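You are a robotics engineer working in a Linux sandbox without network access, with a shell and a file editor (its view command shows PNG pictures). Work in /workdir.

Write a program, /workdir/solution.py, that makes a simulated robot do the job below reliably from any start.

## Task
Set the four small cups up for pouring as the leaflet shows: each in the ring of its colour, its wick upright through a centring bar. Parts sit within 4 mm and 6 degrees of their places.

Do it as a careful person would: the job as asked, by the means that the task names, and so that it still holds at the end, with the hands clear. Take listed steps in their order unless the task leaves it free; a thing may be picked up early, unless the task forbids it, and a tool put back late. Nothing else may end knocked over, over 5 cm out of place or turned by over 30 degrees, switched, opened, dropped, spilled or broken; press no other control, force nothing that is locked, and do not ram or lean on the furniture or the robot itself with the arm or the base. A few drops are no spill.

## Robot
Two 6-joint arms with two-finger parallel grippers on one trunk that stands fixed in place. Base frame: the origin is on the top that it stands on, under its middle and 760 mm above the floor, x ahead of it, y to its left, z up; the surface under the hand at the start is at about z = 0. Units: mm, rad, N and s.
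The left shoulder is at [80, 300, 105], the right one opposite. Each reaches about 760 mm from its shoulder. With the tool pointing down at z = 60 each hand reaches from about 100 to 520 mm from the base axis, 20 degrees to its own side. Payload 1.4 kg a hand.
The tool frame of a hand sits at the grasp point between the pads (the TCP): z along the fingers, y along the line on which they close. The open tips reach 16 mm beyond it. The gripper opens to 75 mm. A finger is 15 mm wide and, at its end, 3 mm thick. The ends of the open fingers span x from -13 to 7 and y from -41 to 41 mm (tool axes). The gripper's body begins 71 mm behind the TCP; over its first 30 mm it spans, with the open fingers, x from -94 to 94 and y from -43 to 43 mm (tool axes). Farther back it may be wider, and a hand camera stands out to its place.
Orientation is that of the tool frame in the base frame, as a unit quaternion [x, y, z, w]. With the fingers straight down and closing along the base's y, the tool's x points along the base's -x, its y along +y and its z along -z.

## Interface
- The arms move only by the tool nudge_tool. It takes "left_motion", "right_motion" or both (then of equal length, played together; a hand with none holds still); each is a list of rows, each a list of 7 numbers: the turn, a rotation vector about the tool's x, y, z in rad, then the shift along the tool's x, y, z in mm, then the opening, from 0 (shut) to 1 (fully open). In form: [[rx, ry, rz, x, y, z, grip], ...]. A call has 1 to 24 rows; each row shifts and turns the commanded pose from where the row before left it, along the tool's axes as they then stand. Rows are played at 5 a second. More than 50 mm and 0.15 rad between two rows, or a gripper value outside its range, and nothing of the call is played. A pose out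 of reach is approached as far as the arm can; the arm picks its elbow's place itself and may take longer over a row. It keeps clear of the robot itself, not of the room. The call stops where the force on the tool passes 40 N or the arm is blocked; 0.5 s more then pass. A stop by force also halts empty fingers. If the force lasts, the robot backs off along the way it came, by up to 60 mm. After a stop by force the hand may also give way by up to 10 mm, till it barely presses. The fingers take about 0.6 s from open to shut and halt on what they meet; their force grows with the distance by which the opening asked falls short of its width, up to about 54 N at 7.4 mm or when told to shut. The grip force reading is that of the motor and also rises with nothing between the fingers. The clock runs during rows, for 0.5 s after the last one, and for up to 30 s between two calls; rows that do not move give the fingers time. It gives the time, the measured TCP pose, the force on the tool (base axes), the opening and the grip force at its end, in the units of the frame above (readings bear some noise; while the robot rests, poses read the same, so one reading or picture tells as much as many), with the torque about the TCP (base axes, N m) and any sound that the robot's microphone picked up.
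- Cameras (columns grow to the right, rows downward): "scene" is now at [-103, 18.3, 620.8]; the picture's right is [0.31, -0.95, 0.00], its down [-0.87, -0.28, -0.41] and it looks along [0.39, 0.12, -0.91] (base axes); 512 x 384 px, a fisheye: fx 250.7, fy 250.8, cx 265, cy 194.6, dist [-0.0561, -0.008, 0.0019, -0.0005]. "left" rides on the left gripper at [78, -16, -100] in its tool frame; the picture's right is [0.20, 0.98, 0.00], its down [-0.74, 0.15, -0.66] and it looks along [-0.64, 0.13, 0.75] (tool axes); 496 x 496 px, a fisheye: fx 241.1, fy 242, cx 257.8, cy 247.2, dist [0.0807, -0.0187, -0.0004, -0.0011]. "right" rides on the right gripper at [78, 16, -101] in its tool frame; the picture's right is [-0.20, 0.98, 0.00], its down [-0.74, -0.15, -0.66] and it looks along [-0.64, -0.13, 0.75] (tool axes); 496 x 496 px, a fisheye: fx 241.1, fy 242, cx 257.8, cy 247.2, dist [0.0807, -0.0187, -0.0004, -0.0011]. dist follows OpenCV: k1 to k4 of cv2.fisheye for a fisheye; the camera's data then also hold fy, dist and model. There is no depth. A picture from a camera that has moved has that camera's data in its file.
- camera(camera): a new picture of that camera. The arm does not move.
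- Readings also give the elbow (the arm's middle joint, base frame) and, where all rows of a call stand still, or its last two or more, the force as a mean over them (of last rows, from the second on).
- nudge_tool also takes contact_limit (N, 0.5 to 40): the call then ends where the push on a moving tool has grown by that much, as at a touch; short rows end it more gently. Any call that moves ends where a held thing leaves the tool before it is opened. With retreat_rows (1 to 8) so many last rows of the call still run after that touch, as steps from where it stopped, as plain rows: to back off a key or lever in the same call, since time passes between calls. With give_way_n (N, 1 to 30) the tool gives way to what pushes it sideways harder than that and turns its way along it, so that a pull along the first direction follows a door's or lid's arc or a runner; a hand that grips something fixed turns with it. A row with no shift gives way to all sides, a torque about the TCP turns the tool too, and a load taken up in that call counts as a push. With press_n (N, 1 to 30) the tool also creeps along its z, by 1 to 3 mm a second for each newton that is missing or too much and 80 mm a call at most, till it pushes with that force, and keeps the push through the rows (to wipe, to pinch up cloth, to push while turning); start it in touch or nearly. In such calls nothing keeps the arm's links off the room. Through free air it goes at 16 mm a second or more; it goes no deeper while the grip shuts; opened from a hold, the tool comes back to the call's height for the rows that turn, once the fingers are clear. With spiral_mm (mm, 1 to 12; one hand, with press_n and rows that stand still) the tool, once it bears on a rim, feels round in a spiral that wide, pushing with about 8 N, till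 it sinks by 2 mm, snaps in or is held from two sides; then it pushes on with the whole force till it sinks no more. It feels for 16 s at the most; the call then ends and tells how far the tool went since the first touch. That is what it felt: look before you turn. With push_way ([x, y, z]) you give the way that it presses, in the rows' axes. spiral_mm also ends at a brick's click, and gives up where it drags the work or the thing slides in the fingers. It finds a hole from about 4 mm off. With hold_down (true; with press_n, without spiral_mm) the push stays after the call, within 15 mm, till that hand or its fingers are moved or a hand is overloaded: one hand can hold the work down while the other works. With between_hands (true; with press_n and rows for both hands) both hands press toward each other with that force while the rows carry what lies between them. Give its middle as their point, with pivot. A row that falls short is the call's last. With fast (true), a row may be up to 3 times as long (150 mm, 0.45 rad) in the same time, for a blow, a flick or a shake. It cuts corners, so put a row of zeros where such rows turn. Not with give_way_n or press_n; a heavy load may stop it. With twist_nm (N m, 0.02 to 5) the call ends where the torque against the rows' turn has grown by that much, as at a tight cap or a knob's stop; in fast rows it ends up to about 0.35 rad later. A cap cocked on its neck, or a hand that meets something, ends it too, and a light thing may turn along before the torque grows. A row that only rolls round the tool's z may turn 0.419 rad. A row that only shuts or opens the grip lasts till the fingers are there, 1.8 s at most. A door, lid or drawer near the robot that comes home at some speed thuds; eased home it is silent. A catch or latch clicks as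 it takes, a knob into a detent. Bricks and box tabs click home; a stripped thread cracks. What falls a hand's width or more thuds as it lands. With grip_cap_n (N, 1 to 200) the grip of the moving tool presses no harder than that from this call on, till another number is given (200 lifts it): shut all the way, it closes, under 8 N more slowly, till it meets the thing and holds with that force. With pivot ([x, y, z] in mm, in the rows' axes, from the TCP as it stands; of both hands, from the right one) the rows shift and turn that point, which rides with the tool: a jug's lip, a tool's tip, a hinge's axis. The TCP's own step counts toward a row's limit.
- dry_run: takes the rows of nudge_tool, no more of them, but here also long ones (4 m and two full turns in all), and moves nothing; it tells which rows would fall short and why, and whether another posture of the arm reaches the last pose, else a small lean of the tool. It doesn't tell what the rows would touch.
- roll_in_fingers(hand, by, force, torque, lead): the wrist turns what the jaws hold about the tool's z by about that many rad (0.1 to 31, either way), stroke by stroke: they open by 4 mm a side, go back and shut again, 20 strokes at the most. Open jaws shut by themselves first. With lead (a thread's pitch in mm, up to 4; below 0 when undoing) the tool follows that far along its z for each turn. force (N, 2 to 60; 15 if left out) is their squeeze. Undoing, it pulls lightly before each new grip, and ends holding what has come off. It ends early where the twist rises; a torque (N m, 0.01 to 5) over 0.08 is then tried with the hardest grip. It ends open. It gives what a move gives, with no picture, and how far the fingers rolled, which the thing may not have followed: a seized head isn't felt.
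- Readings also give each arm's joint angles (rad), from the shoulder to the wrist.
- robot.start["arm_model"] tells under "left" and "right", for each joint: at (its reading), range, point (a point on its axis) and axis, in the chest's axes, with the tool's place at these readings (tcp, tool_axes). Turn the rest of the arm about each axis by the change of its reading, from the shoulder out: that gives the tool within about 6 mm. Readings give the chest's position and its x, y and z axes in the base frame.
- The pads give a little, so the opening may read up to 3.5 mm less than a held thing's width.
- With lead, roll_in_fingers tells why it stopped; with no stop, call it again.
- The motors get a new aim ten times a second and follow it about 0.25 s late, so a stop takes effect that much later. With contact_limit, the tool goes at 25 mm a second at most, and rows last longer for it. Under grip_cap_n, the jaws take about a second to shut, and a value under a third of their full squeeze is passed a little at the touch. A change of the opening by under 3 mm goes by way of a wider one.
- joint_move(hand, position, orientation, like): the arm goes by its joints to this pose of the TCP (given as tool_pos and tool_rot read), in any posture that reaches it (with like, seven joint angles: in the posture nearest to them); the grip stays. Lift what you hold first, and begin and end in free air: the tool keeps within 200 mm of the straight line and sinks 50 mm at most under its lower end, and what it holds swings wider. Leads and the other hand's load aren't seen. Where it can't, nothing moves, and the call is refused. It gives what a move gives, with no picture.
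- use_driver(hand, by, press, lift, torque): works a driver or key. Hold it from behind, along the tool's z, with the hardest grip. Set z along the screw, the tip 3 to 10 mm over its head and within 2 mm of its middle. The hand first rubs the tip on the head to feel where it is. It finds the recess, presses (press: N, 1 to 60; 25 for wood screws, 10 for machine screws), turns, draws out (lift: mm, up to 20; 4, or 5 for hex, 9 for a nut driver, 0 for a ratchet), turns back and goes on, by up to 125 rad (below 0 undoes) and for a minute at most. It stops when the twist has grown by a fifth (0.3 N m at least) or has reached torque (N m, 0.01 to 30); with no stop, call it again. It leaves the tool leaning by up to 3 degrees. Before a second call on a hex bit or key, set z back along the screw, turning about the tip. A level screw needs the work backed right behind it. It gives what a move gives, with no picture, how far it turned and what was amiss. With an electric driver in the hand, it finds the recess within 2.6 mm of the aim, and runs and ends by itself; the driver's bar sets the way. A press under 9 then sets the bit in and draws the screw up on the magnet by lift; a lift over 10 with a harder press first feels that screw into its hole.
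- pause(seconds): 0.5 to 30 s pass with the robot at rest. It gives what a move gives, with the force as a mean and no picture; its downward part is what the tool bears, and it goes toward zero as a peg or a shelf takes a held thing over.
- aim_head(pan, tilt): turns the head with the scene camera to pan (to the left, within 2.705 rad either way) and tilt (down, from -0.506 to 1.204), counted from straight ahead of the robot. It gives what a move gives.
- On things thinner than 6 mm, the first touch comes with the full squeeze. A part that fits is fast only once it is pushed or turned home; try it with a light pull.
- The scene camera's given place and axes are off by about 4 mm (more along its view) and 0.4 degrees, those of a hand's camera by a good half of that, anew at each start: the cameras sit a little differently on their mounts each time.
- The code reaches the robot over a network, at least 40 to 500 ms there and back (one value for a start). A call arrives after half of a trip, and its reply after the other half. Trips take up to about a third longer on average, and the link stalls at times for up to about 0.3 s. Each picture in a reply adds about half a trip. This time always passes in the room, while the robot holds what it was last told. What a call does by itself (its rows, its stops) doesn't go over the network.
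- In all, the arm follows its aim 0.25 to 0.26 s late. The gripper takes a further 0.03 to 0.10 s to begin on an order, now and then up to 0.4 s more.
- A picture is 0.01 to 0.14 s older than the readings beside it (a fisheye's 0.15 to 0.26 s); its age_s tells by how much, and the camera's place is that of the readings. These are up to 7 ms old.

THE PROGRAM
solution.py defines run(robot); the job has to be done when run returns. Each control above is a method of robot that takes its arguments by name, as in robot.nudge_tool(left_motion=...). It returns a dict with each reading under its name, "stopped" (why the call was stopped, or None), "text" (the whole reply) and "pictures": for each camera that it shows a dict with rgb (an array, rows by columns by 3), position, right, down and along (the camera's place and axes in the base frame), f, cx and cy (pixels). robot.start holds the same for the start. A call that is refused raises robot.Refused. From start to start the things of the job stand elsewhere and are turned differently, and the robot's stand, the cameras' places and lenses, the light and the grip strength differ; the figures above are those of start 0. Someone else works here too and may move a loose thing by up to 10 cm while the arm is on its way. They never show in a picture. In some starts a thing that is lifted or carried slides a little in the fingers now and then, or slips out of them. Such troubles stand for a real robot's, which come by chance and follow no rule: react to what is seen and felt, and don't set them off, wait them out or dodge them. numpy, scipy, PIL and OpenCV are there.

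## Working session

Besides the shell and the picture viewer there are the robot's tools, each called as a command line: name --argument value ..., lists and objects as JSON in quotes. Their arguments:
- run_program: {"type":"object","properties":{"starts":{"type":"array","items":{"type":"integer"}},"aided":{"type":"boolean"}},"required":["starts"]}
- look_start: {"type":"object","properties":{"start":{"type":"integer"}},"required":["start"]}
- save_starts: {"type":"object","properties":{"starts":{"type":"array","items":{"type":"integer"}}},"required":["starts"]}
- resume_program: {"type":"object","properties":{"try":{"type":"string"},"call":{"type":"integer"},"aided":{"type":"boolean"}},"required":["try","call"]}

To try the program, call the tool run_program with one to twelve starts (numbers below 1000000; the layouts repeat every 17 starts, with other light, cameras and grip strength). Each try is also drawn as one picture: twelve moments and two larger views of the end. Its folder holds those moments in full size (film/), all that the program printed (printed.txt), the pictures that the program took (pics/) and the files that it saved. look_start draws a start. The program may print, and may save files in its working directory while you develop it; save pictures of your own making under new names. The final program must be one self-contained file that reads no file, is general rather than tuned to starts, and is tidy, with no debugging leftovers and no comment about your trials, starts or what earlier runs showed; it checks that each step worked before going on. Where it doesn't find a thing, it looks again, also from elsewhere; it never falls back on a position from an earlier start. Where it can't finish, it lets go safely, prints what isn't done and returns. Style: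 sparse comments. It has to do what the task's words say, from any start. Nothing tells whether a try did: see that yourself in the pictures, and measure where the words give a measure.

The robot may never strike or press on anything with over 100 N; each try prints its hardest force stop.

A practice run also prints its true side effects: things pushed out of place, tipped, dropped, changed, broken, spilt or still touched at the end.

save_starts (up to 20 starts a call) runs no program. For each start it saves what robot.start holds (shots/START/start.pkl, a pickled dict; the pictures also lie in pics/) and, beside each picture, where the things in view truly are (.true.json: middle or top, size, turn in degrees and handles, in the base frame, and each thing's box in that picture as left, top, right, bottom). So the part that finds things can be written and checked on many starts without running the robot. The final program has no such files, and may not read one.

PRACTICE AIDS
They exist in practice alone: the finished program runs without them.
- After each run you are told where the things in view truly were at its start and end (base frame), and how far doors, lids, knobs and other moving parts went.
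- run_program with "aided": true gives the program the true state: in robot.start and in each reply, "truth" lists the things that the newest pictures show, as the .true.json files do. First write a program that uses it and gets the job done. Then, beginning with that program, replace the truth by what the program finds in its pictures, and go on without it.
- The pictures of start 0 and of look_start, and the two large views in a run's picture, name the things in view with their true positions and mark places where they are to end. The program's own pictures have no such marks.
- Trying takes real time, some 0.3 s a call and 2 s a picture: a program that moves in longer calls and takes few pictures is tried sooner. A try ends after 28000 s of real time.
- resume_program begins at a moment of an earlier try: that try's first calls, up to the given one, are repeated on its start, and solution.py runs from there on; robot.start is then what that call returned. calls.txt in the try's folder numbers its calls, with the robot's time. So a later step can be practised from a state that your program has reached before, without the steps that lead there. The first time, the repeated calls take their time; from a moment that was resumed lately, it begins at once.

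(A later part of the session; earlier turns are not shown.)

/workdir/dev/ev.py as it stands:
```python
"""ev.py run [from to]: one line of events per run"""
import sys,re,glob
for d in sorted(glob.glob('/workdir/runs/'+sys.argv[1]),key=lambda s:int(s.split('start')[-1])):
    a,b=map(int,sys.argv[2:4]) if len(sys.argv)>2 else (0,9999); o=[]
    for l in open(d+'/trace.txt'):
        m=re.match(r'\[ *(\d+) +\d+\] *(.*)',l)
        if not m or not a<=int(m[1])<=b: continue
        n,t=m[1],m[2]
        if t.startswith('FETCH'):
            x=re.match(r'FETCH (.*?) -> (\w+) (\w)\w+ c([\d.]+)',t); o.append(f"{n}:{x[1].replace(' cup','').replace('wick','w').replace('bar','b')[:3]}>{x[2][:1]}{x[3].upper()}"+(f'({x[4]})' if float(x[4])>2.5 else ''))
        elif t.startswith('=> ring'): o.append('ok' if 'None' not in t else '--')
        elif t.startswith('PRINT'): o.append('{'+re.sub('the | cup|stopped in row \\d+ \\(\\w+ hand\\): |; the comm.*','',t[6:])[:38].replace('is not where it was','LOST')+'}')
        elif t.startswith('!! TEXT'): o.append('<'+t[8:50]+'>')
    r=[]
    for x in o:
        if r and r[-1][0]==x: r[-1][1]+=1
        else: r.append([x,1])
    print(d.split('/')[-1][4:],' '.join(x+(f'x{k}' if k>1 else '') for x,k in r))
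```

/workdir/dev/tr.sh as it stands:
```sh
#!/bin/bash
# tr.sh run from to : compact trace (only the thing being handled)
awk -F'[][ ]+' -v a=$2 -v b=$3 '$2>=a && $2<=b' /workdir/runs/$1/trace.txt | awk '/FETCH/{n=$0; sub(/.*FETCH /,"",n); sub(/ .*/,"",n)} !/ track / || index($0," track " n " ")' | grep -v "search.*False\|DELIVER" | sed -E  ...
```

```bash
cd /workdir/dev; python ev.py '020*'; grep -h "RECOVER\|STOPPED\|TEXT" ../runs/020*/trace.txt | cut -c11-75 | sed 's/[0-9]//g' | sort | uniq -c | sort -rn; for d in ../runs/020*; do echo $d $(grep -c RECOVER $d/trace.txt) $(grep -c EXPLORE $d/trace.txt) $(grep -c FETCH $d/trace.txt) $(tail -1 $d/trace.txt); done
```

```text
start172 42:pin>pL(5.7) {pink has met something on its way down} <heard: crack> {pink has met something on its way down}x3 102:pin>pL(2.9) ok 130:blu>bL {blue LOST} 160:ora>oL ok 207:blu>bL(4.6) -- 329:gre>gL ok 421:blu>bL -- {not found: blue}x5 619:blu>bR(4.9) -- 644:blu>bR(3.0) {blue LOST} 666:blu>bL(3.7) -- {not found: blue} 752:blu>bL {blue LOST} {not found: blue}x3
start173 49:pin>pL ok 75:blu>bL(6.3) -- 101:blu>bR(2.6) ok 133:gre>gL ok 155:ora>oL ok 174:w3>gR ok 206:w0>oR ok 236:w1>pR ok 259:w2>bR ok 285:b3>gL ok 320:b0>oR ok 351:b1>pR ok 382:b2>bR(3.2) ok {alls, wicks and bars are in place}
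start174 57:pin>pL(4.2) {pink has met something on its way down}x2 -- 114:pin>pL ok 137:blu>bR ok 166:gre>gL ok 187:ora>oR ok 212:w1>gR ok 239:w0>oR ok 267:w3>pR ok 292:w2>bR ok 319:b1>gR ok 351:b2>oR ok 386:b0>pR ok {no way to take bar} 427:b3>bR(9.9) {bar has met something on its way down} -- 466:b3>bR -- 493:b3>bR -- 525:b3>bR(8.9) -- 551:b3>bR ok {alls, wicks and bars are in place}
start176 60:pin>pL ok 88:blu>bR(5.7) -- 113:blu>bR ok 136:gre>gL ok 160:ora>oL ok 183:w0>gR ok 212:w2>oR ok 238:w1>pR ok 267:w3>bR ok 296:b0>gR ok 321:b1>oR ok 348:b3>pR ok 383:b2>bR ok {alls, wicks and bars are in place}
start178 52:pin>pL ok 74:blu>bL ok 98:gre>gL ok 123:ora>oL ok 146:w3>oR {hand finds no way in}x4 170:w0>oR {hand finds no way in}x4 190:w0>oR -- 229:w0>oL ok 259:w2>gR ok 290:w3>pR ok 312:w1>bR ok 348:b1>oL ok 381:b3>gL ok 409:b0>pR ok 439:b2>bR(3.5) ok {alls, wicks and bars are in place}
start180 47:pin>pL ok 72:blu>bL ok 93:gre>gL ok 114:ora>oL ok 138:w0>gR ok 165:w1>oR ok 200:w2>pR ok 225:w3>bR ok 258:b2>gL ok 290:b0>pR ok 316:b3>oR(11.5) {hand finds no way in}x4 339:b3>oL(14.6) {bar LOST} 348:b3>oL(10.3) -- 375:b1>oR -- 419:b1>NL(5.4) -- 445:b1>bL ok 473:b3>oL ok {alls, wicks and bars are in place}
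start181 59:pin>pL(4.1) ok 87:blu>bL ok 109:gre>gL(5.8) -- 133:gre>gL(2.7) ok 163:ora>oL ok 185:w1>gR ok 213:w0>oR ok 244:w3>pR ok 269:w2>bR ok 301:b2>oL ok 333:b0>gL ok 368:b1>bR ok 394:b3>pL -- 440:b3>NR(7.0) -- 473:b3>pR ok {alls, wicks and bars are in place}
start182 43:pin>pL {pink LOST} 53:pin>pL ok 74:blu>bL ok 99:gre>gL ok 128:ora>oL ok 151:w2>gR -- 193:w1>oR ok 225:w3>pR ok 252:w0>bR ok 285:b1>gL ok 320:b2>oL {bar has not slid onto wick}x2 -- 368:b2>pL ok 398:b3>oR ok 434:b0>bR ok {alls, wicks and bars are in place}
start183 53:blu>bL ok 78:pin>pL(6.0) -- 102:pin>pL ok 127:ora>oL ok {no way to take green} 151:gre>gL(10.3) -- 178:gre>gL ok 202:w2>gR ok 233:w1>pR -- 277:w1>pL ok 304:w0>oR ok 340:w3>bR ok 368:b0>gR ok 394:b2>oR -- 438:b3>pL(4.9) ok 465:b1>bR ok 525:b2>NR(7.0) -- 554:b2>oR ok {alls, wicks and bars are in place}
start184 52:pin>pL(4.4) ok 78:blu>bL ok 100:gre>gL(6.2) -- 121:ora>oL ok 153:gre>gL ok 176:w3>gR ok 212:w0>oR ok 247:w1>pR ok 276:w2>bR ok 307:b0>gL ok 343:b2>oR ok 382:b3>pR ok 418:b1>bR(3.4) {bar LOST} 431:b1>bR(4.1) ok {alls, wicks and bars are in place}
start185 46:pin>pL ok 72:blu>bR(6.2) -- 103:blu>bR ok 129:gre>gR ok 149:ora>oL(2.6) ok 178:w0>gR ok 211:w3>oR ok 235:w2>pR -- 266:w2>pR -- 306:w2>pR ok 341:w1>bR ok 371:b2>gR {fingers missed bar} 385:b2>gR ok 421:b0>oR ok 458:b3>pR(2.8) ok 491:b1>bR ok {alls, wicks and bars are in place}
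start186 45:pin>pL ok 66:blu>bL(10.2) {hand finds no way in} 69:gre>gL ok 90:ora>oL(5.9) -- 114:ora>oL ok {no way to take blue} 143:blu>bL(14.4) -- 170:blu>bR -- 214:blu>bL ok 245:w0>gR ok 275:w1>oR ok 305:w2>pR ok 332:w3>bR ok 362:b0>gR ok 388:b3>oR(5.2) ok {no way to take bar}x2 430:b2>pR {right arm stopped: held thing left too} {bar has left fingers} 482:b2>pL(9.1) <left hand out of reach, approached as far > {left arm fell short} 485:b2>pR(9.3) {bar LOST} 496:b1>pR(3.8) {hand finds no way in} 500:b2>pL(9.3) {bar LOST} 516:b2>NR(5.4) {bar LOST} 542:b2>pL(14.5) {bar LOST} 574:b1>pR(11.3) {hand finds no way in} 584:b2>pR(29.7) {right arm stopped: force on tool passe} 587:b2>pR(31.2) {bar LOST} 594:b2>pR(28.4) {bar LOST} 619:b1>pR(7.3) {hand finds no way in} 646:b2>pR(35.3) {bar LOST} 671:b2>pL(12.8) {hand finds no way in} 692:b1>bR(2.9) {hand finds no way in} 695:b2>bR(4.1) {bar LOST} {not in place: bar, bar}
     18 ] RECOVER <run_path>.Setback: the hand finds no way in
     10 ] RECOVER <run_path>.Setback: the bar is not where it was
      9 ] RECOVER <run_path>.Setback: not found: blue cup
      6 ] RECOVER <run_path>.Setback: the pink cup has met something on i
      3 ] RECOVER <run_path>.Setback: the blue cup is not where it was
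      3 ] RECOVER <run_path>.Setback: no way to take the bar
      2 ] RECOVER <run_path>.Setback: the right arm stopped: stopped in r
      2 ] RECOVER <run_path>.Setback: the bar has not slid onto the wick
      1 ] RECOVER <run_path>.Setback: the pink cup is not where it was
      1 ] RECOVER <run_path>.Setback: the left arm fell short
      1 ] RECOVER <run_path>.Setback: the fingers missed the bar
      1 ] RECOVER <run_path>.Setback: the bar has met something on its wa
      1 ] RECOVER <run_path>.Setback: the bar has left the fingers
      1 ] RECOVER <run_path>.Setback: no way to take the green cup
      1 ] RECOVER <run_path>.Setback: no way to take the blue cup
      1 ] !! TEXT left hand out of reach, approached as far as the arm ca
      1 ] !! TEXT heard: crack
      1 ] !! STOPPED stopped in row  (right hand): the held thing left t
      1 ] !! STOPPED stopped in row  (right hand): the force on the too
../runs/020_start172 16 38 11 [901 2669] END cpu 766.731150362
../runs/020_start173 0 1 13 [424 1001] END cpu 246.404109212
../runs/020_start174 4 2 17 [581 1517] END cpu 493.332924644
../runs/020_start176 0 1 13 [421 1057] END cpu 244.957394394
../runs/020_start178 8 3 15 [479 1299] END cpu 288.193274832
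../runs/020_start180 5 3 17 [511 1458] END cpu 424.097847658
../runs/020_start181 0 1 15 [508 1410] END cpu 321.77712511799996
../runs/020_start182 3 2 14 [469 1072] END cpu 271.153890889
../runs/020_start183 1 2 17 [598 1557] END cpu 430.528884126
../runs/020_start184 1 2 14 [464 1091] END cpu 258.879092149
../runs/020_start185 1 2 16 [530 1277] END cpu 297.97081368700003
../runs/020_start186 21 18 30 [700 2706] END cpu 1770.299418646
```

```bash
cd /workdir/dev; grep -n "FETCH\|RECOVER\|=>\|EXPLORE\|grip \|judge" ../runs/020_start172/trace.txt | cut -d: -f2- | cut -c1-190 | head -70
```

```text
[ 39   115] EXPLORE ['wick0', 'wick1', 'wick2', 'wick3', 'bar0', 'bar1', 'bar2', 'bar3']
[ 42   125] FETCH pink cup -> pink left c5.7 [488.2 466.7  29.4] lean 11 j6 88 j7 -9 m0.42 final=False at [475.7 464.2  27. ] tilt 79 yaw 12 | err [1.7 9.2 2. ] true tilt 83 yaw -85.0
[ 55   180]    grip 0 w 50.5 f 2.2
[ 69   208] RECOVER <run_path>.Setback: the pink cup has met something on its way down
[ 80   226] RECOVER <run_path>.Setback: the pink cup has met something on its way down
[ 89   248] RECOVER <run_path>.Setback: the pink cup has met something on its way down
[ 97   260] RECOVER <run_path>.Setback: the pink cup has met something on its way down
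[ 99   264]    grip 46 w 75.0 f 0.0
[100   266] EXPLORE ['pink cup']
[102   271] FETCH pink cup -> pink left c2.9 [186.9 410.9  36.3] lean 30 j6 85 j7 9 m0.19 final=False at [179.9 399.6  32.8] tilt 83 yaw 61 | err [-6.1  5.6 -1.2] true tilt 83 yaw -55.0
[112   297]    grip 0 w 49.1 f 3.6
[127   326]    grip 53 w 75.0 f 0.1
[129   329]    grip 75 w 75.0 f 0.2
[130   329]    judge pink cup True pink 1 in jig [ 0.3  0.8 -0.5] sup 0.70 seen 1.00
[130   329]   => ring pink in jig [ 47.4 -46.3 -18.5]
[130   329] FETCH blue cup -> blue left c2.4 [483.  224.4  43. ] lean 48 j6 114 j7 40 m0.90 final=False at [496.9 230.2  35.9] tilt 55 yaw -160 | err [ 167.9 -138.8   -4.1] true tilt 0 yaw -
[132   336] RECOVER <run_path>.Setback: the blue cup is not where it was
[133   340] EXPLORE ['blue cup']
[160   443] FETCH orange cup -> orange left c0.1 [166.8 324.   58.5] lean 7 j6 88 j7 18 m0.14 final=False at [169.  326.2  42.1] tilt 1 yaw -94 | err [-4.   5.2  2.1] true tilt 0 yaw -33.0
[169   471]    grip 0 w 49.4 f 2.0
[178   489]    grip 53 w 75.4 f 0.0
[180   492]    grip 75 w 75.4 f 0.1
[181   492]    judge orange cup True orange 1 in jig [0.4 0.7 0.3] sup 0.72 seen 1.00
[181   492]   => ring orange in jig [-46.4  47.7 -17.7]
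[181   492] EXPLORE ['blue cup']
[207   586] FETCH blue cup -> blue left c4.6 [242.3 503.4  29.5] lean 21 j6 101 j7 -30 m0.25 final=False at [229.4 502.2  25.9] tilt 81 yaw 7 | err [-6.6 12.2  4.9] true tilt 84 yaw 94.0
[221   625]    grip 0 w 38.8 f 11.7
[233   649]    grip 41 w 75.1 f 0.0
[235   653]    grip 75 w 75.1 f 0.0
[236   653]    judge blue cup False None 1 in jig [0. 0. 0.] sup 0.33 seen 1.00
[238   660]    judge blue cup False None 2 in jig [0. 0. 0.] sup 0.29 seen 1.00
[240   667]    judge blue cup False None 3 in jig [0. 0. 0.] sup 0.37 seen 1.00
[240   667]   => ring None in jig [ 47.  47. -18.]
[240   667] EXPLORE ['blue cup']
[252   706]    judge blue cup False None 1 in jig [ 0. -0.  0.] sup 0.32 seen 1.00
[254   712]    judge blue cup False None 2 in jig [0. 0. 0.] sup 0.29 seen 1.00
[256   718]    judge blue cup False None 3 in jig [ 0. -0. -0.] sup 0.27 seen 1.00
[256   718] EXPLORE ['blue cup']
[260   732]    judge blue cup False None 1 in jig [0. 0. 0.] sup 0.33 seen 1.00
[262   737]    judge blue cup False None 2 in jig [-0.  0. -0.] sup 0.35 seen 0.96
[264   743]    judge blue cup False None 3 in jig [-0.  0. -0.] sup 0.34 seen 1.00
[264   743] EXPLORE ['blue cup']
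[278   787]    judge blue cup False None 1 in jig [ 0.5 -4.8 -0.8] sup 0.42 seen 1.00
[280   792]    judge blue cup False None 2 in jig [0. 0. 0.] sup 0.28 seen 1.00
[282   797]    judge blue cup False None 3 in jig [ 0. -0.  0.] sup 0.29 seen 1.00
[282   797] EXPLORE ['blue cup']
[286   810]    judge blue cup False None 1 in jig [0. 0. 0.] sup 0.32 seen 1.00
[288   814]    judge blue cup False None 2 in jig [0. 0. 0.] sup 0.28 seen 1.00
[290   821]    judge blue cup False None 3 in jig [ 0.  0. -0.] sup 0.28 seen 1.00
[290   821] EXPLORE ['blue cup']
[302   861]    judge blue cup False None 1 in jig [ 0.  0. -0.] sup 0.31 seen 1.00
[304   866]    judge blue cup False None 2 in jig [-0.  0.  0.] sup 0.27 seen 1.00
[307   875]    judge blue cup False None 3 in jig [-0.  0.  0.] sup 0.25 seen 1.00
[307   875] EXPLORE ['blue cup']
[329   950] FETCH green cup -> green left c0.2 [322.6 374.   55.8] lean 7 j6 91 j7 6 m0.57 final=False at [325.3 375.2  40.2] tilt 1 yaw 82 | err [-3.7  6.2  0.2] true tilt 0 yaw -50.0
[337   971]    grip 0 w 50.7 f 1.7
[348   990]    grip 49 w 75.0 f 0.0
[350   994]    grip 75 w 75.0 f 0.1
[351   994]    judge green cup True green 1 in jig [ 0.8  1.  -0.6] sup 0.76 seen 1.00
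[351   994]   => ring green in jig [-46.  -45.9 -18.6]
[351   994] EXPLORE ['blue cup']
[361  1021]    judge blue cup False None 1 in jig [-5.6  2.4 -7. ] sup 0.59 seen 1.00
[364  1030]    judge blue cup False None 2 in jig [0. 0. 0.] sup 0.31 seen 1.00
[367  1038]    judge blue cup False None 3 in jig [0. 0. 0.] sup 0.36 seen 0.96
[367  1038] EXPLORE ['blue cup']
[371  1050]    judge blue cup False None 1 in jig [0. 0. 0.] sup 0.36 seen 1.00
[373  1056]    judge blue cup False None 2 in jig [ 0. -0.  0.] sup 0.32 seen 1.00
[375  1061]    judge blue cup False None 3 in jig [0. 0. 0.] sup 0.35 seen 1.00
[375  1061] EXPLORE ['blue cup']
[379  1073]    judge blue cup False None 1 in jig [0. 0. 0.] sup 0.30 seen 1.00
```

```bash
cd /workdir/dev; ./tr.sh 020_start172 1 135 200 | grep -v "track wick\|track bar\|search wick\|search bar" | head -90
```

```text
[6 14] search orange cup True at [171.1 325.2 44.3] tilt 5 yaw -94 | err [-1.9 4.2 4.3] tt 0
[6 14] search blue cup True at [496.2 229.6 35.9] tilt 55 yaw -160 | err [167.2 -139.4 -4.1] tt 0
[6 14] search green cup True at [331.1 377.6 40.1] tilt 0 yaw 79 | err [2.1 8.6 0.1] tt 0
[6 14] search pink cup True at [477.6 463.7 27. ] tilt 79 yaw 11 | err [3.6 8.7 2. ] tt 83
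[39 115] CALIBRATED at [237. 120.9 28.5] tilt 0 yaw -95 | err [0. 1.9 0.5] tt 0 yaw -96.0 
[39 115] EXPLORE ['wick0', 'wick1', 'wick2', 'wick3', 'bar0', 'bar1', 'bar2', 'bar3']
[42 125] level -6.0 sup 0.57 seen 0.45
[42 125] FETCH pink cup -> pink left c5.7 [488.2 466.7 29.4] lean 11 j6 88 j7 -9 m0.42 at [475.7 464.2 27. ] tilt 79 yaw 12 | err [1.7 9.2 2. ] tt 83
[47 165] level -6.0 sup 0.75 seen 0.28
[47 165] track pink cup True sup 0.75 seen 1.00 at [469.2 465.1 22.9] tilt 83 yaw 12 | err [-4.8 10.1 -2.1] tt 83
[49 168] level -6.2 sup 0.70 seen 0.32
[49 168] track pink cup True sup 0.72 seen 1.00 at [465.2 463.1 19.6] tilt 84 yaw 14 | err [-8.8 8.1 -5.4] tt 83
[49 168] approached left c5.7 [477.8 466. 21. ] lean 6 j6 89 j7 -8 m0.34
[52 172] aimed [-0.8 -0. -0. ]
[54 177] aimed [1.1 -0.2 -0.3]
[55 180] grip 0 w 50.5 f 2.2
[57 183] feel sup 0.20 0.10 0.28 0.17 w 50.5 seat [48.2 -0.2 1.6] z [-100. 0.4 1.3] at [467. 462.4 80.9] tilt 83 yaw 14 | err [-9. 7.4 -6.1] tt 82
[60 191] feel sup 0.16 0.18 0.20 0.20 w 50.5 seat [48.2 -0.2 1.6] z [-100. 0.4 1.3] at [207. 421.7 106.7] tilt 83 yaw 133 | err [-5. 2.7 -4.3] tt 83
[60 191] level -2.0 sup 0.85 seen 0.33
[62 195] feel sup 0.05 0.20 0.11 0.30 w 46.7 seat [48.2 -0.2 1.6] z [-100. 0.4 1.3] at [221.5 424.3 69.4] tilt 85 yaw 102 | err [-7.5 1.3 -19.6] tt 102
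[62 195] level -2.3 sup 0.78 seen 0.33
[62 195] approached left c5.6 [196.2 431.4 36.4] lean 8 j6 98 j7 84 m0.46
[68 205] aimed [12.3 1.4 7.8]
[69 208] PRINT the pink cup has met something on its way down
[69 208] RECOVER <run_path>.Setback: the pink cup has met something on its way down
[71 210] feel sup 0.03 0.05 0.11 0.07 w 46.8 seat [48.2 -0.2 1.6] z [-100. 0.4 1.3] at [226.4 421.8 77.9] tilt 86 yaw 91 | err [11.4 -28.2 32.9] tt 53
[73 213] feel sup 0.02 0.27 0.11 0.12 w 46.8 seat [48.2 -0.2 1.6] z [-100. 0.4 1.3] at [205.7 418.9 106.4] tilt 82 yaw 144 | err [-19.3 7.9 -43.6] tt 106
[73 213] level -2.3 sup 0.66 seen 0.34
[75 216] feel sup 0.03 0.07 0.13 0.11 w 46.3 seat [48.2 -0.2 1.6] z [-100. 0.4 1.3] at [192. 401.6 56.6] tilt 83 yaw 175 | err [-22. 5.6 -43.4] tt 106
[75 216] level -2.9 sup 0.55 seen 0.27
[75 216] approached left c5.6 [196.2 431.4 35.8] lean 8 j6 98 j7 84 m0.45
[79 223] aimed [-0.3 -0. 0.3]
[80 226] !! TEXT heard: crack
[80 226] PRINT the pink cup has met something on its way down
[80 226] RECOVER <run_path>.Setback: the pink cup has met something on its way down
[82 228] feel sup 0.17 0.03 0.07 0.06 w 42.2 seat [48.2 -0.2 1.6] z [-100. 0.4 1.3] at [210.1 417.1 71.9] tilt 84 yaw 127 | err [-17.9 9.1 -43.1] tt 105
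[84 239] feel sup 0.20 0.06 0.05 0.05 w 42.2 seat [48.2 -0.2 1.6] z [-100. 0.4 1.3] at [200.7 434.3 107.9] tilt 84 yaw 58 | err [-2.3 17.3 -43.1] tt 104
[84 239] level -3.1 sup 0.80 seen 0.55
[86 242] feel sup 0.20 0.03 0.04 0.04 w 42.2 seat [48.2 -0.2 1.6] z [-100. 0.4 1.3] at [203. 432.8 54.3] tilt 83 yaw 50 | err [-2. 17.8 -42.7] tt 103
[86 242] level -2.4 sup 0.81 seen 0.42
[86 242] approached left c3.0 [216.7 442.4 36.4] lean 8 j6 90 j7 2 m0.34
[88 246] aimed [-0.2 0. -0. ]
[89 248] PRINT the pink cup has met something on its way down
[89 248] RECOVER <run_path>.Setback: the pink cup has met something on its way down
[91 250] feel sup 0.20 0.03 0.04 0.04 w 42.5 seat [48.2 -0.2 1.6] z [-100. 0.4 1.3] at [203.2 427.7 73.8] tilt 83 yaw 48 | err [-0.8 17.7 -42.2] tt 103
[93 252] feel sup 0.20 0.07 0.03 0.04 w 42.5 seat [48.2 -0.2 1.6] z [-100. 0.4 1.3] at [206.4 429.9 108.5] tilt 83 yaw 44 | err [-0.6 16.9 -43.5] tt 104
[93 252] level -2.1 sup 0.82 seen 0.52
[95 255] feel sup 0.20 0.12 0.03 0.02 w 42.5 seat [48.2 -0.2 1.6] z [-100. 0.4 1.3] at [203.3 430.9 55.2] tilt 83 yaw 47 | err [-1.7 17.9 -42.8] tt 104
[95 255] level -2.2 sup 0.82 seen 0.42
[95 255] approached left c3.0 [216.7 442.4 36.5] lean 8 j6 90 j7 2 m0.34
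[96 258] aimed [-0.1 -0.5 0.1]
[97 260] PRINT the pink cup has met something on its way down
[97 260] RECOVER <run_path>.Setback: the pink cup has met something on its way down
[99 264] grip 46 w 75.0 f 0.0
[100 266] EXPLORE ['pink cup']
[102 271] level -4.0 sup 0.51 seen 0.71
[102 271] search pink cup True at [179.9 399.6 32.8] tilt 83 yaw 61 | err [-6.1 5.6 -1.2] tt 83
[102 271] FETCH pink cup -> pink left c2.9 [186.9 410.9 36.3] lean 30 j6 85 j7 9 m0.19 at [179.9 399.6 32.8] tilt 83 yaw 61 | err [-6.1 5.6 -1.2] tt 83
[104 280] level -2.5 sup 0.71 seen 0.60
[104 280] track pink cup True sup 0.87 seen 1.00 at [178. 397.8 32.7] tilt 84 yaw 62 | err [-8. 3.8 -1.3] tt 83
[106 284] level -2.5 sup 0.69 seen 0.50
[106 284] track pink cup True sup 0.85 seen 1.00 at [178.9 397.4 32.3] tilt 84 yaw 61 | err [-7.1 3.4 -1.7] tt 83
[106 284] approached left c3.2 [185.9 408.8 35.5] lean 32 j6 85 j7 9 m0.19
[108 288] aimed [-0.6 -0.8 -0.2]
[111 294] aimed [0.9 0.7 -0.3]
[112 297] grip 0 w 49.1 f 3.6
[114 300] feel sup 0.81 0.19 0.26 0.16 w 49.1 seat [35.9 1.4 29.4] z [-77.1 -2.4 -63.6] at [177.8 395. 85.8] tilt 75 yaw 47 | err [-6.2 3. -0.2] tt 76
[117 309] feel sup 0.69 0.31 0.14 0.18 w 49.1 seat [35.8 1.5 29.7] z [-76.9 -2.5 -63.8] at [184.7 80.1 115. ] tilt 0 yaw -80 | err [-0.3 1.1 1. ] tt 2
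[117 309] jig True sup 0.69 seen 0.64 at [235.6 119.5 29.4] tilt 0 yaw -95 | err [-1.4 0.5 1.4] tt 0
[119 312] feel sup 0.71 0.14 0.13 0.13 w 49.1 seat [35.8 1.4 29.9] z [-77.4 -2.3 -63.3] at [184.8 77.8 66. ] tilt 1 yaw -80 | err [-1.2 -0.2 1. ] tt 2
[119 312] jig True sup 0.68 seen 0.58 at [236.2 118.5 30.4] tilt 1 yaw -95 | err [-0.8 -0.5 2.4] tt 0
[119 312] approached left c2.0 [184.5 76.6 59.1] lean 51 j6 65 j7 -21 m0.21 final=True
[120 315] aimed [-0.4 -0.1 -1.5]
[126 324] aimed [0. 0.2 0.6]
[127 326] grip 53 w 75.0 f 0.1
[129 329] grip 75 w 75.0 f 0.2
[130 329] jig True sup 0.73 seen 0.45 at [235.9 120.3 29. ] tilt 0 yaw -95 | err [-1.1 1.3 1. ] tt 0
[130 329] track pink cup True sup 0.70 seen 1.00 at [185.9 77.1 41.6] tilt 0 yaw -95 | err [-0.1 0.1 0.6] tt 0
[130 329] judge pink cup True pink 1 in jig [0.3 0.8 -0.5] sup 0.70 seen 1.00
[130 329] => ring pink in jig [47.4 -46.3 -18.5]
[130 329] FETCH blue cup -> blue left c2.4 [483. 224.4 43. ] lean 48 j6 114 j7 40 m0.90 at [496.9 230.2 35.9] tilt 55 yaw -160 | err [167.9 -138.8 -4.1] tt 0
[132 336] level -1.2 sup 0.80 seen 0.28
[132 336] track blue cup False sup 0.32 seen 1.00 at [496.9 230.2 35.9] tilt 55 yaw -160 | err [167.9 -138.8 -4.1] tt 0
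[132 336] PRINT the blue cup is not where it was
[132 336] RECOVER <run_path>.Setback: the blue cup is not where it was
[133 340] EXPLORE ['blue cup']
[135 344] level -5.0 sup 0.74 seen 0.33
```

```bash
cd /workdir/dev; rm -f m.png; python rl.py 020_start172 6 47 57 60 62 42; cat x39.py
```

```text
from wk import *
r=Run(sys.argv[1]); ims=[]
for n in map(int,sys.argv[2:]):
    l=r.looks[n]; nxt=r.looks[min(m for m in r.looks if m>n)]; W=r.world(n); v=r.views(n)[0].seen_from(l['mount']); th=W.held
    if th in W.cups: v=v.narrowed(np.clip((l['width']+3)/(2*CUP_MOUTH),.7,1))
    ims.append(label(crop(v,th,nxt['seat'],340,1.5),str(n)))
mont(ims,3,'/workdir/dev/m.png',1)
```

View /workdir/dev/m.png

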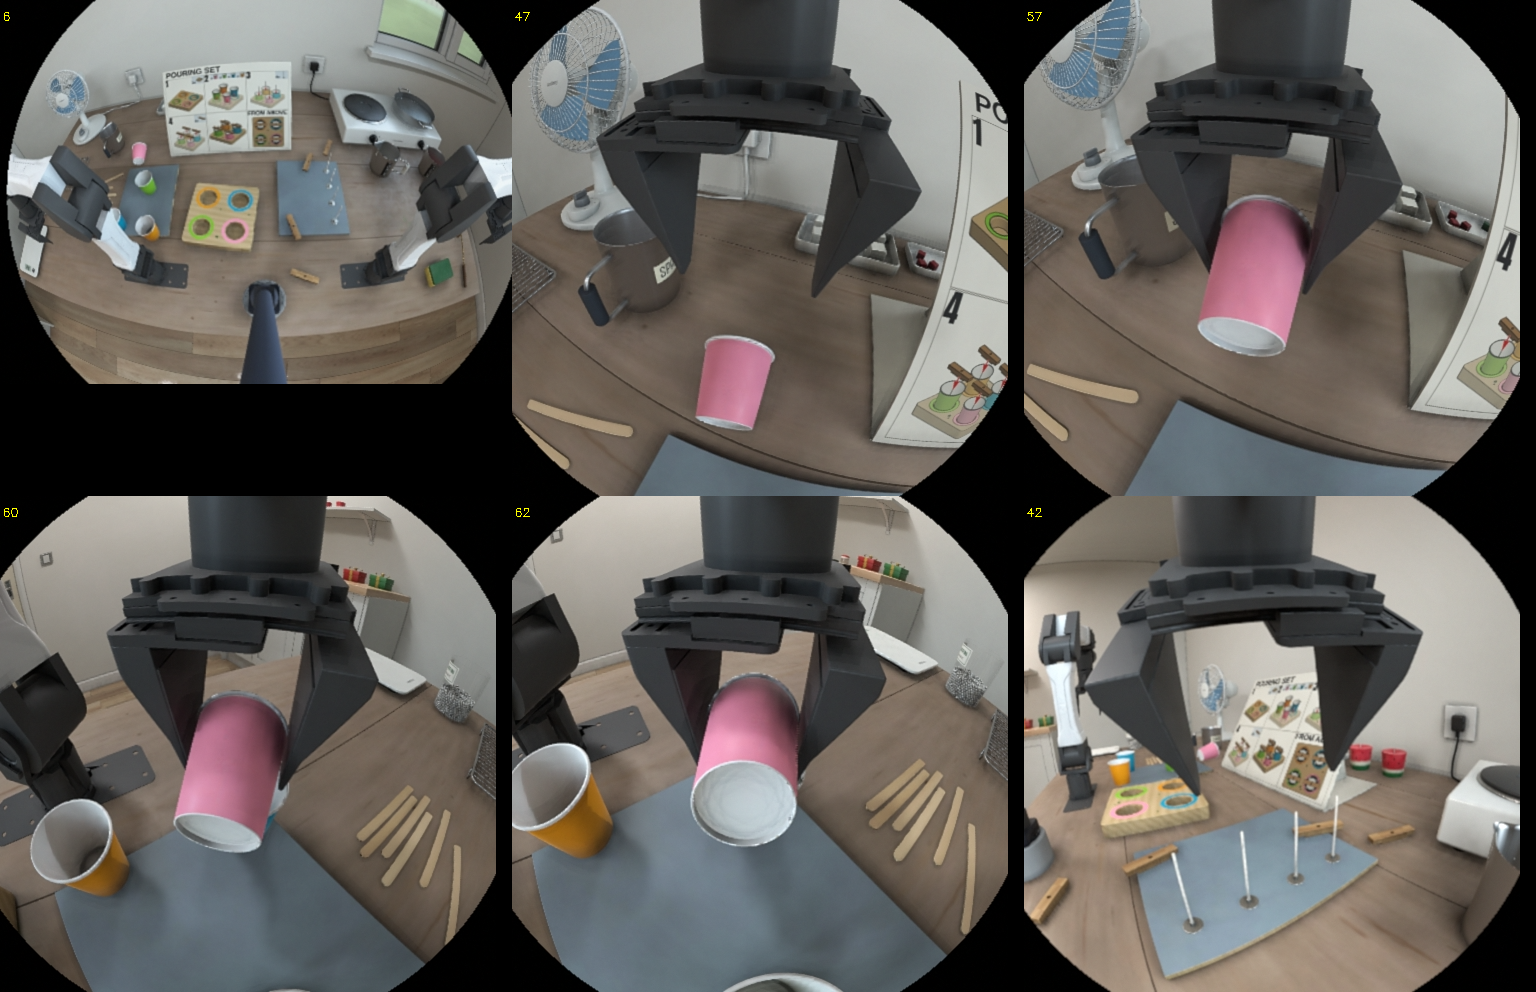

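```bash
cd /workdir/dev; rm -f m.png; python x39.py 020_start172 57 60 114; grep -h "feel" ../runs/020*/trace.txt | awk '{ if ($0 ~ / w [45][0-9]\./) print }' | sed 's/.*sup //' | awk '{print ($1<0.45)?"low":"ok"}' | sort | uniq -c;  grep "feel sup 0.[0-3].* w [45][0-9]\." ../runs/020*/trace.txt | grep -v start172 | cut -c14-200
```

```text
     32 low
    169 ok
tart174/trace.txt:[ 89   273]    feel sup 0.17 0.10 0.13 0.18 w 47.6 seat [29.1  1.9 34.3] z [-70.2  -2.8 -71.1] at [ 204.  -267.6   76. ] tilt 3 yaw -116 | err [ 5.  -5.6 -4. ] true tilt
tart174/trace.txt:[ 91   276]    feel sup 0.17 0.11 0.14 0.14 w 47.6 seat [29.1  1.9 34.3] z [-70.2  -2.8 -71.1] at [ 207.9 -257.4  117.7] tilt 0 yaw -115 | err [ 7.9 -4.4 -4.3] true tilt
tart174/trace.txt:[ 93   280]    feel sup 0.16 0.13 0.13 0.16 w 47.6 seat [29.1  1.9 34.3] z [-70.2  -2.8 -71.1] at [ 200.8 -253.5   63.7] tilt 2 yaw -115 | err [ 4.8 -4.5 -3.3] true tilt
tart174/trace.txt:[102   293]    feel sup 0.15 0.20 0.03 0.22 w 47.6 seat [29.1  1.9 34.3] z [-70.2  -2.8 -71.1] at [ 201.1 -263.    70.5] tilt 1 yaw -116 | err [ 6.1 -8.  -8.5] true tilt
tart174/trace.txt:[105   325]    feel sup 0.16 0.14 0.14 0.08 w 47.6 seat [29.1  1.9 34.3] z [-70.2  -2.8 -71.1] at [328.7 130.3 108.2] tilt 81 yaw 14 | err [-15.3   4.3 -11.8] true tilt 
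tart174/trace.txt:[107   329]    feel sup 0.13 0.34 0.11 0.10 w 47.6 seat [29.1  1.9 34.3] z [-70.2  -2.8 -71.1] at [323.5 130.8  61.2] tilt 83 yaw 55 | err [-17.5   4.8 -10.8] true tilt 
tart180/trace.txt:[ 81   267]    feel sup 0.39 0.37 0.77 0.78 w 45.8 seat [-1.7  0.3 54.5] z [  -0.9   -0.7 -100. ] at [234.9 462.6  72.8] tilt 1 yaw 34 | err [-6.1  1.6 -0.2] true tilt 0
tart181/trace.txt:[100   343]    feel sup 0.39 0.30 0.30 0.34 w 49.3 seat [-11.9  -0.5  45. ] z [ 15.3   0.2 -98.8] at [306.2  92.3 125.5] tilt 7 yaw -46 | err [ 1.2 14.3 -0.5] true tilt 
tart183/trace.txt:[137   413]    feel sup 0.31 0.24 0.35 0.42 w 46.8 seat [-9.8  0.6 46.1] z [ 13.9  -1.  -99. ] at [286.4 337.4  79.5] tilt 0 yaw 8 | err [-12.6   8.4  -0.5] true tilt 0 
tart186/trace.txt:[156   594]    feel sup 0.02 0.14 0.15 0.22 w 44.4 seat [-23.6   0.1 -10.1] z [92.1 -0.3 39. ] at [154.9 283.8  68.5] tilt 90 yaw -100 | err [-1.1  4.8 -1.5] true tilt 1
tart186/trace.txt:[158   599]    feel sup 0.06 0.19 0.26 0.11 w 44.4 seat [-23.6   0.1 -10.1] z [92.1 -0.3 39. ] at [297.7 217.1 105.3] tilt 84 yaw 68 | err [-1.3  4.1 -3.7] true tilt 113
tart186/trace.txt:[160   602]    feel sup 0.04 0.19 0.20 0.19 w 44.4 seat [-23.6   0.1 -10.1] z [92.1 -0.3 39. ] at [302.1 214.6  52.5] tilt 83 yaw 48 | err [-2.9  3.6 -3.5] true tilt 112
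```

View /workdir/dev/m.png

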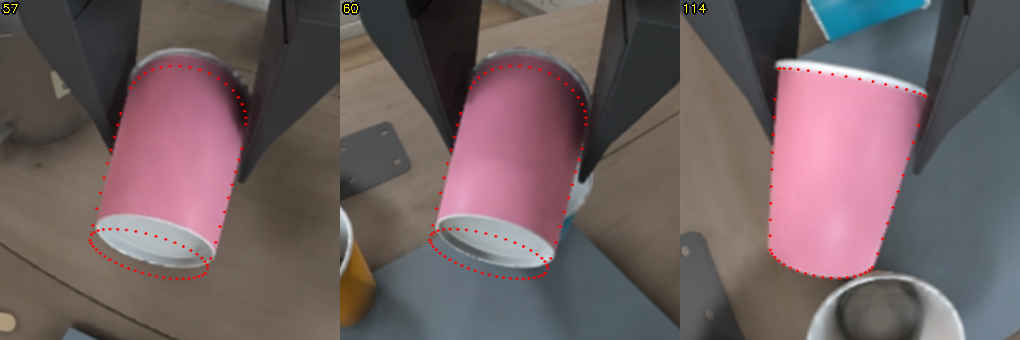

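```bash
cd /workdir/dev; rm -f m.png; python x39.py 020_start174 89 91 107; mv m.png a.png;  python x39.py 020_start186 156 158 160; python -c "
import cv2,numpy as np
cv2.imwrite('m.png',np.vstack([cv2.imread('a.png'),cv2.imread('m.png')]))"; ./tr.sh 020_start174 57 113 200 | grep -v "track wick\|track bar\|search wick\|search bar\|track [obg]"; ./tr.sh 020_start186 143 170 200 | grep -v "track wick\|track bar\|search wick\|search bar\|track [opg]"
```

```text
[57 204] level -5.7 sup 0.70 seen 0.76
[57 204] FETCH pink cup -> pink left c4.2 [400. 255. 28.1] lean 44 j6 54 j7 72 m0.25 at [399.2 241.3 25.2] tilt 86 yaw 95 | err [-7.8 7.3 -0.8] tt 85
[60 216] level -2.7 sup 0.76 seen 0.76
[60 216] track pink cup True sup 0.83 seen 1.00 at [395.1 242.5 24.5] tilt 85 yaw 94 | err [-11.9 8.5 -1.5] tt 85
[62 219] level -3.5 sup 0.79 seen 0.59
[62 219] track pink cup True sup 0.81 seen 0.96 at [394.3 243.3 24.6] tilt 85 yaw 94 | err [-12.7 9.3 -1.4] tt 85
[62 219] approached left c4.3 [394.5 256.9 27.9] lean 42 j6 55 j7 75 m0.30
[65 226] aimed [0.1 0.3 0.9]
[72 238] aimed [0.9 -4.4 9.8]
[73 241] grip 0 w 47.7 f 4.5
[75 244] feel sup 0.73 0.25 0.38 0.39 w 47.7 seat [29.8 1.6 34.4] z [-71.5 -1.6 -69.9] at [409.7 244.7 72.8] tilt 86 yaw 166 | err [-12.3 8.7 -2.2] tt 85
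[78 255] feel sup 0.74 0.19 0.15 0.23 w 47.7 seat [29.2 1.9 34.4] z [-70.5 -2.8 -70.8] at [204.5 -264.3 105. ] tilt 0 yaw -114 | err [5.5 1.7 -1. ] tt 0
[78 255] jig True sup 0.69 seen 0.51 at [245.6 -208.9 27.9] tilt 0 yaw -85 | err [4.6 3.1 -0.1] tt 0
[80 258] feel sup 0.64 0.14 0.18 0.18 w 47.7 seat [29.1 1.9 34.3] z [-70.2 -2.8 -71.1] at [201.3 -254. 60.9] tilt 2 yaw -115 | err [6.3 2. 0.9] tt 3
[80 258] jig True sup 0.66 seen 0.54 at [247. -208.6 29.1] tilt 0 yaw -85 | err [6. 3.4 1.1] tt 0
[80 258] approached left c1.5 [205.1 -256. 56.2] lean 45 j6 59 j7 -36 m0.19 final=True
[86 268] aimed [1. 0.2 2.8]
[87 271] PRINT the pink cup has met something on its way down
[87 271] RECOVER <run_path>.Setback: the pink cup has met something on its way down
[89 273] feel sup 0.17 0.10 0.13 0.18 w 47.6 seat [29.1 1.9 34.3] z [-70.2 -2.8 -71.1] at [204. -267.6 76. ] tilt 3 yaw -116 | err [5. -5.6 -4. ] tt 13
[91 276] feel sup 0.17 0.11 0.14 0.14 w 47.6 seat [29.1 1.9 34.3] z [-70.2 -2.8 -71.1] at [207.9 -257.4 117.7] tilt 0 yaw -115 | err [7.9 -4.4 -4.3] tt 16
[91 276] jig True sup 0.71 seen 0.53 at [247.9 -208.7 28.2] tilt 0 yaw -85 | err [6.9 3.3 0.2] tt 0
[93 280] feel sup 0.16 0.13 0.13 0.16 w 47.6 seat [29.1 1.9 34.3] z [-70.2 -2.8 -71.1] at [200.8 -253.5 63.7] tilt 2 yaw -115 | err [4.8 -4.5 -3.3] tt 17
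[93 280] jig True sup 0.66 seen 0.56 at [244.9 -209.3 29.5] tilt 0 yaw -85 | err [3.9 2.7 1.5] tt 0
[93 280] approached left c1.6 [202.7 -256.6 56.7] lean 45 j6 59 j7 -36 m0.17 final=True
[99 288] aimed [0.6 -0.9 2.7]
[100 291] PRINT the pink cup has met something on its way down
[100 291] RECOVER <run_path>.Setback: the pink cup has met something on its way down
[102 293] feel sup 0.15 0.20 0.03 0.22 w 47.6 seat [29.1 1.9 34.3] z [-70.2 -2.8 -71.1] at [201.1 -263. 70.5] tilt 1 yaw -116 | err [6.1 -8. -8.5] tt 25
[105 325] feel sup 0.16 0.14 0.14 0.08 w 47.6 seat [29.1 1.9 34.3] z [-70.2 -2.8 -71.1] at [328.7 130.3 108.2] tilt 81 yaw 14 | err [-15.3 4.3 -11.8] tt 105
[105 325] level -1.6 sup 0.69 seen 0.54
[107 329] feel sup 0.13 0.34 0.11 0.10 w 47.6 seat [29.1 1.9 34.3] z [-70.2 -2.8 -71.1] at [323.5 130.8 61.2] tilt 83 yaw 55 | err [-17.5 4.8 -10.8] tt 106
[107 329] level 0.5 sup 0.66 seen 0.56
[107 329] approached left c4.3 [336.3 137.8 39.9] lean 38 j6 59 j7 49 m0.23
[109 333] aimed [-0.8 0.3 -0.8]
[110 336] aimed [-0.8 -0.2 1.1]
[111 338] grip 51 w 74.5 f 0.1
[113 341] grip 75 w 74.5 f 0.0
[143 531] level 6.4 sup 0.78 seen 0.95
[143 531] search blue cup True at [142.9 306.3 24.8] tilt 84 yaw 170 | err [3.9 10.3 -0.2] tt 83
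[143 531] FETCH blue cup -> blue left c14.4 [149.3 304.7 25.6] lean 39 j6 101 j7 10 m0.03 at [142.9 306.3 24.8] tilt 84 yaw 170 | err [3.9 10.3 -0.2] tt 83
[147 576] level -0.7 sup 0.68 seen 0.53
[147 576] track blue cup True sup 0.79 seen 0.84 at [136.3 301.5 23.2] tilt 81 yaw 171 | err [-2.7 5.5 -1.8] tt 83
[149 578] level -1.8 sup 0.76 seen 0.57
[149 578] track blue cup True sup 0.79 seen 0.91 at [137.5 300.7 24.4] tilt 81 yaw 171 | err [-1.5 4.7 -0.6] tt 83
[149 578] approached left c12.6 [143.7 299.3 24.6] lean 34 j6 101 j7 11 m0.00
[150 581] aimed [-0.5 -0.9 1.1]
[153 587] aimed [-1.2 -0.6 2.7]
[154 591] grip 0 w 44.0 f 3.0
[156 594] feel sup 0.02 0.14 0.15 0.22 w 44.4 seat [-23.6 0.1 -10.1] z [92.1 -0.3 39. ] at [154.9 283.8 68.5] tilt 90 yaw -100 | err [-1.1 4.8 -1.5] tt 117
[158 599] feel sup 0.06 0.19 0.26 0.11 w 44.4 seat [-23.6 0.1 -10.1] z [92.1 -0.3 39. ] at [297.7 217.1 105.3] tilt 84 yaw 68 | err [-1.3 4.1 -3.7] tt 113
[158 599] level -4.6 sup 0.80 seen 0.72
[160 602] feel sup 0.04 0.19 0.20 0.19 w 44.4 seat [-23.6 0.1 -10.1] z [92.1 -0.3 39. ] at [302.1 214.6 52.5] tilt 83 yaw 48 | err [-2.9 3.6 -3.5] tt 112
[160 602] level -4.7 sup 0.78 seen 0.72
[160 602] approached left c5.9 [303.4 221.6 29. ] lean 30 j6 70 j7 39 m0.29
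[164 608] aimed [1.1 0.3 -0.8]
[166 612] aimed [-1.1 -0.4 -0. ]
[167 614] grip 48 w 74.8 f 0.0
[169 618] grip 75 w 74.8 f 0.1
[170 618] level -4.3 sup 0.82 seen 0.75
[170 618] track blue cup True sup 0.77 seen 1.00 at [304.5 220.1 30.3] tilt 83 yaw -135 | err [-2.5 4.1 -3.7] tt 83
[170 618] => ring None in jig [-235.9 145.8 1.1]
[170 618] FETCH blue cup -> blue right c2.4 [291.5 207.2 30.5] lean 38 j6 104 j7 19 m0.79 at [304.5 220.1 30.3] tilt 83 yaw -135 | err [-2.5 4.1 -3.7] tt 83
```

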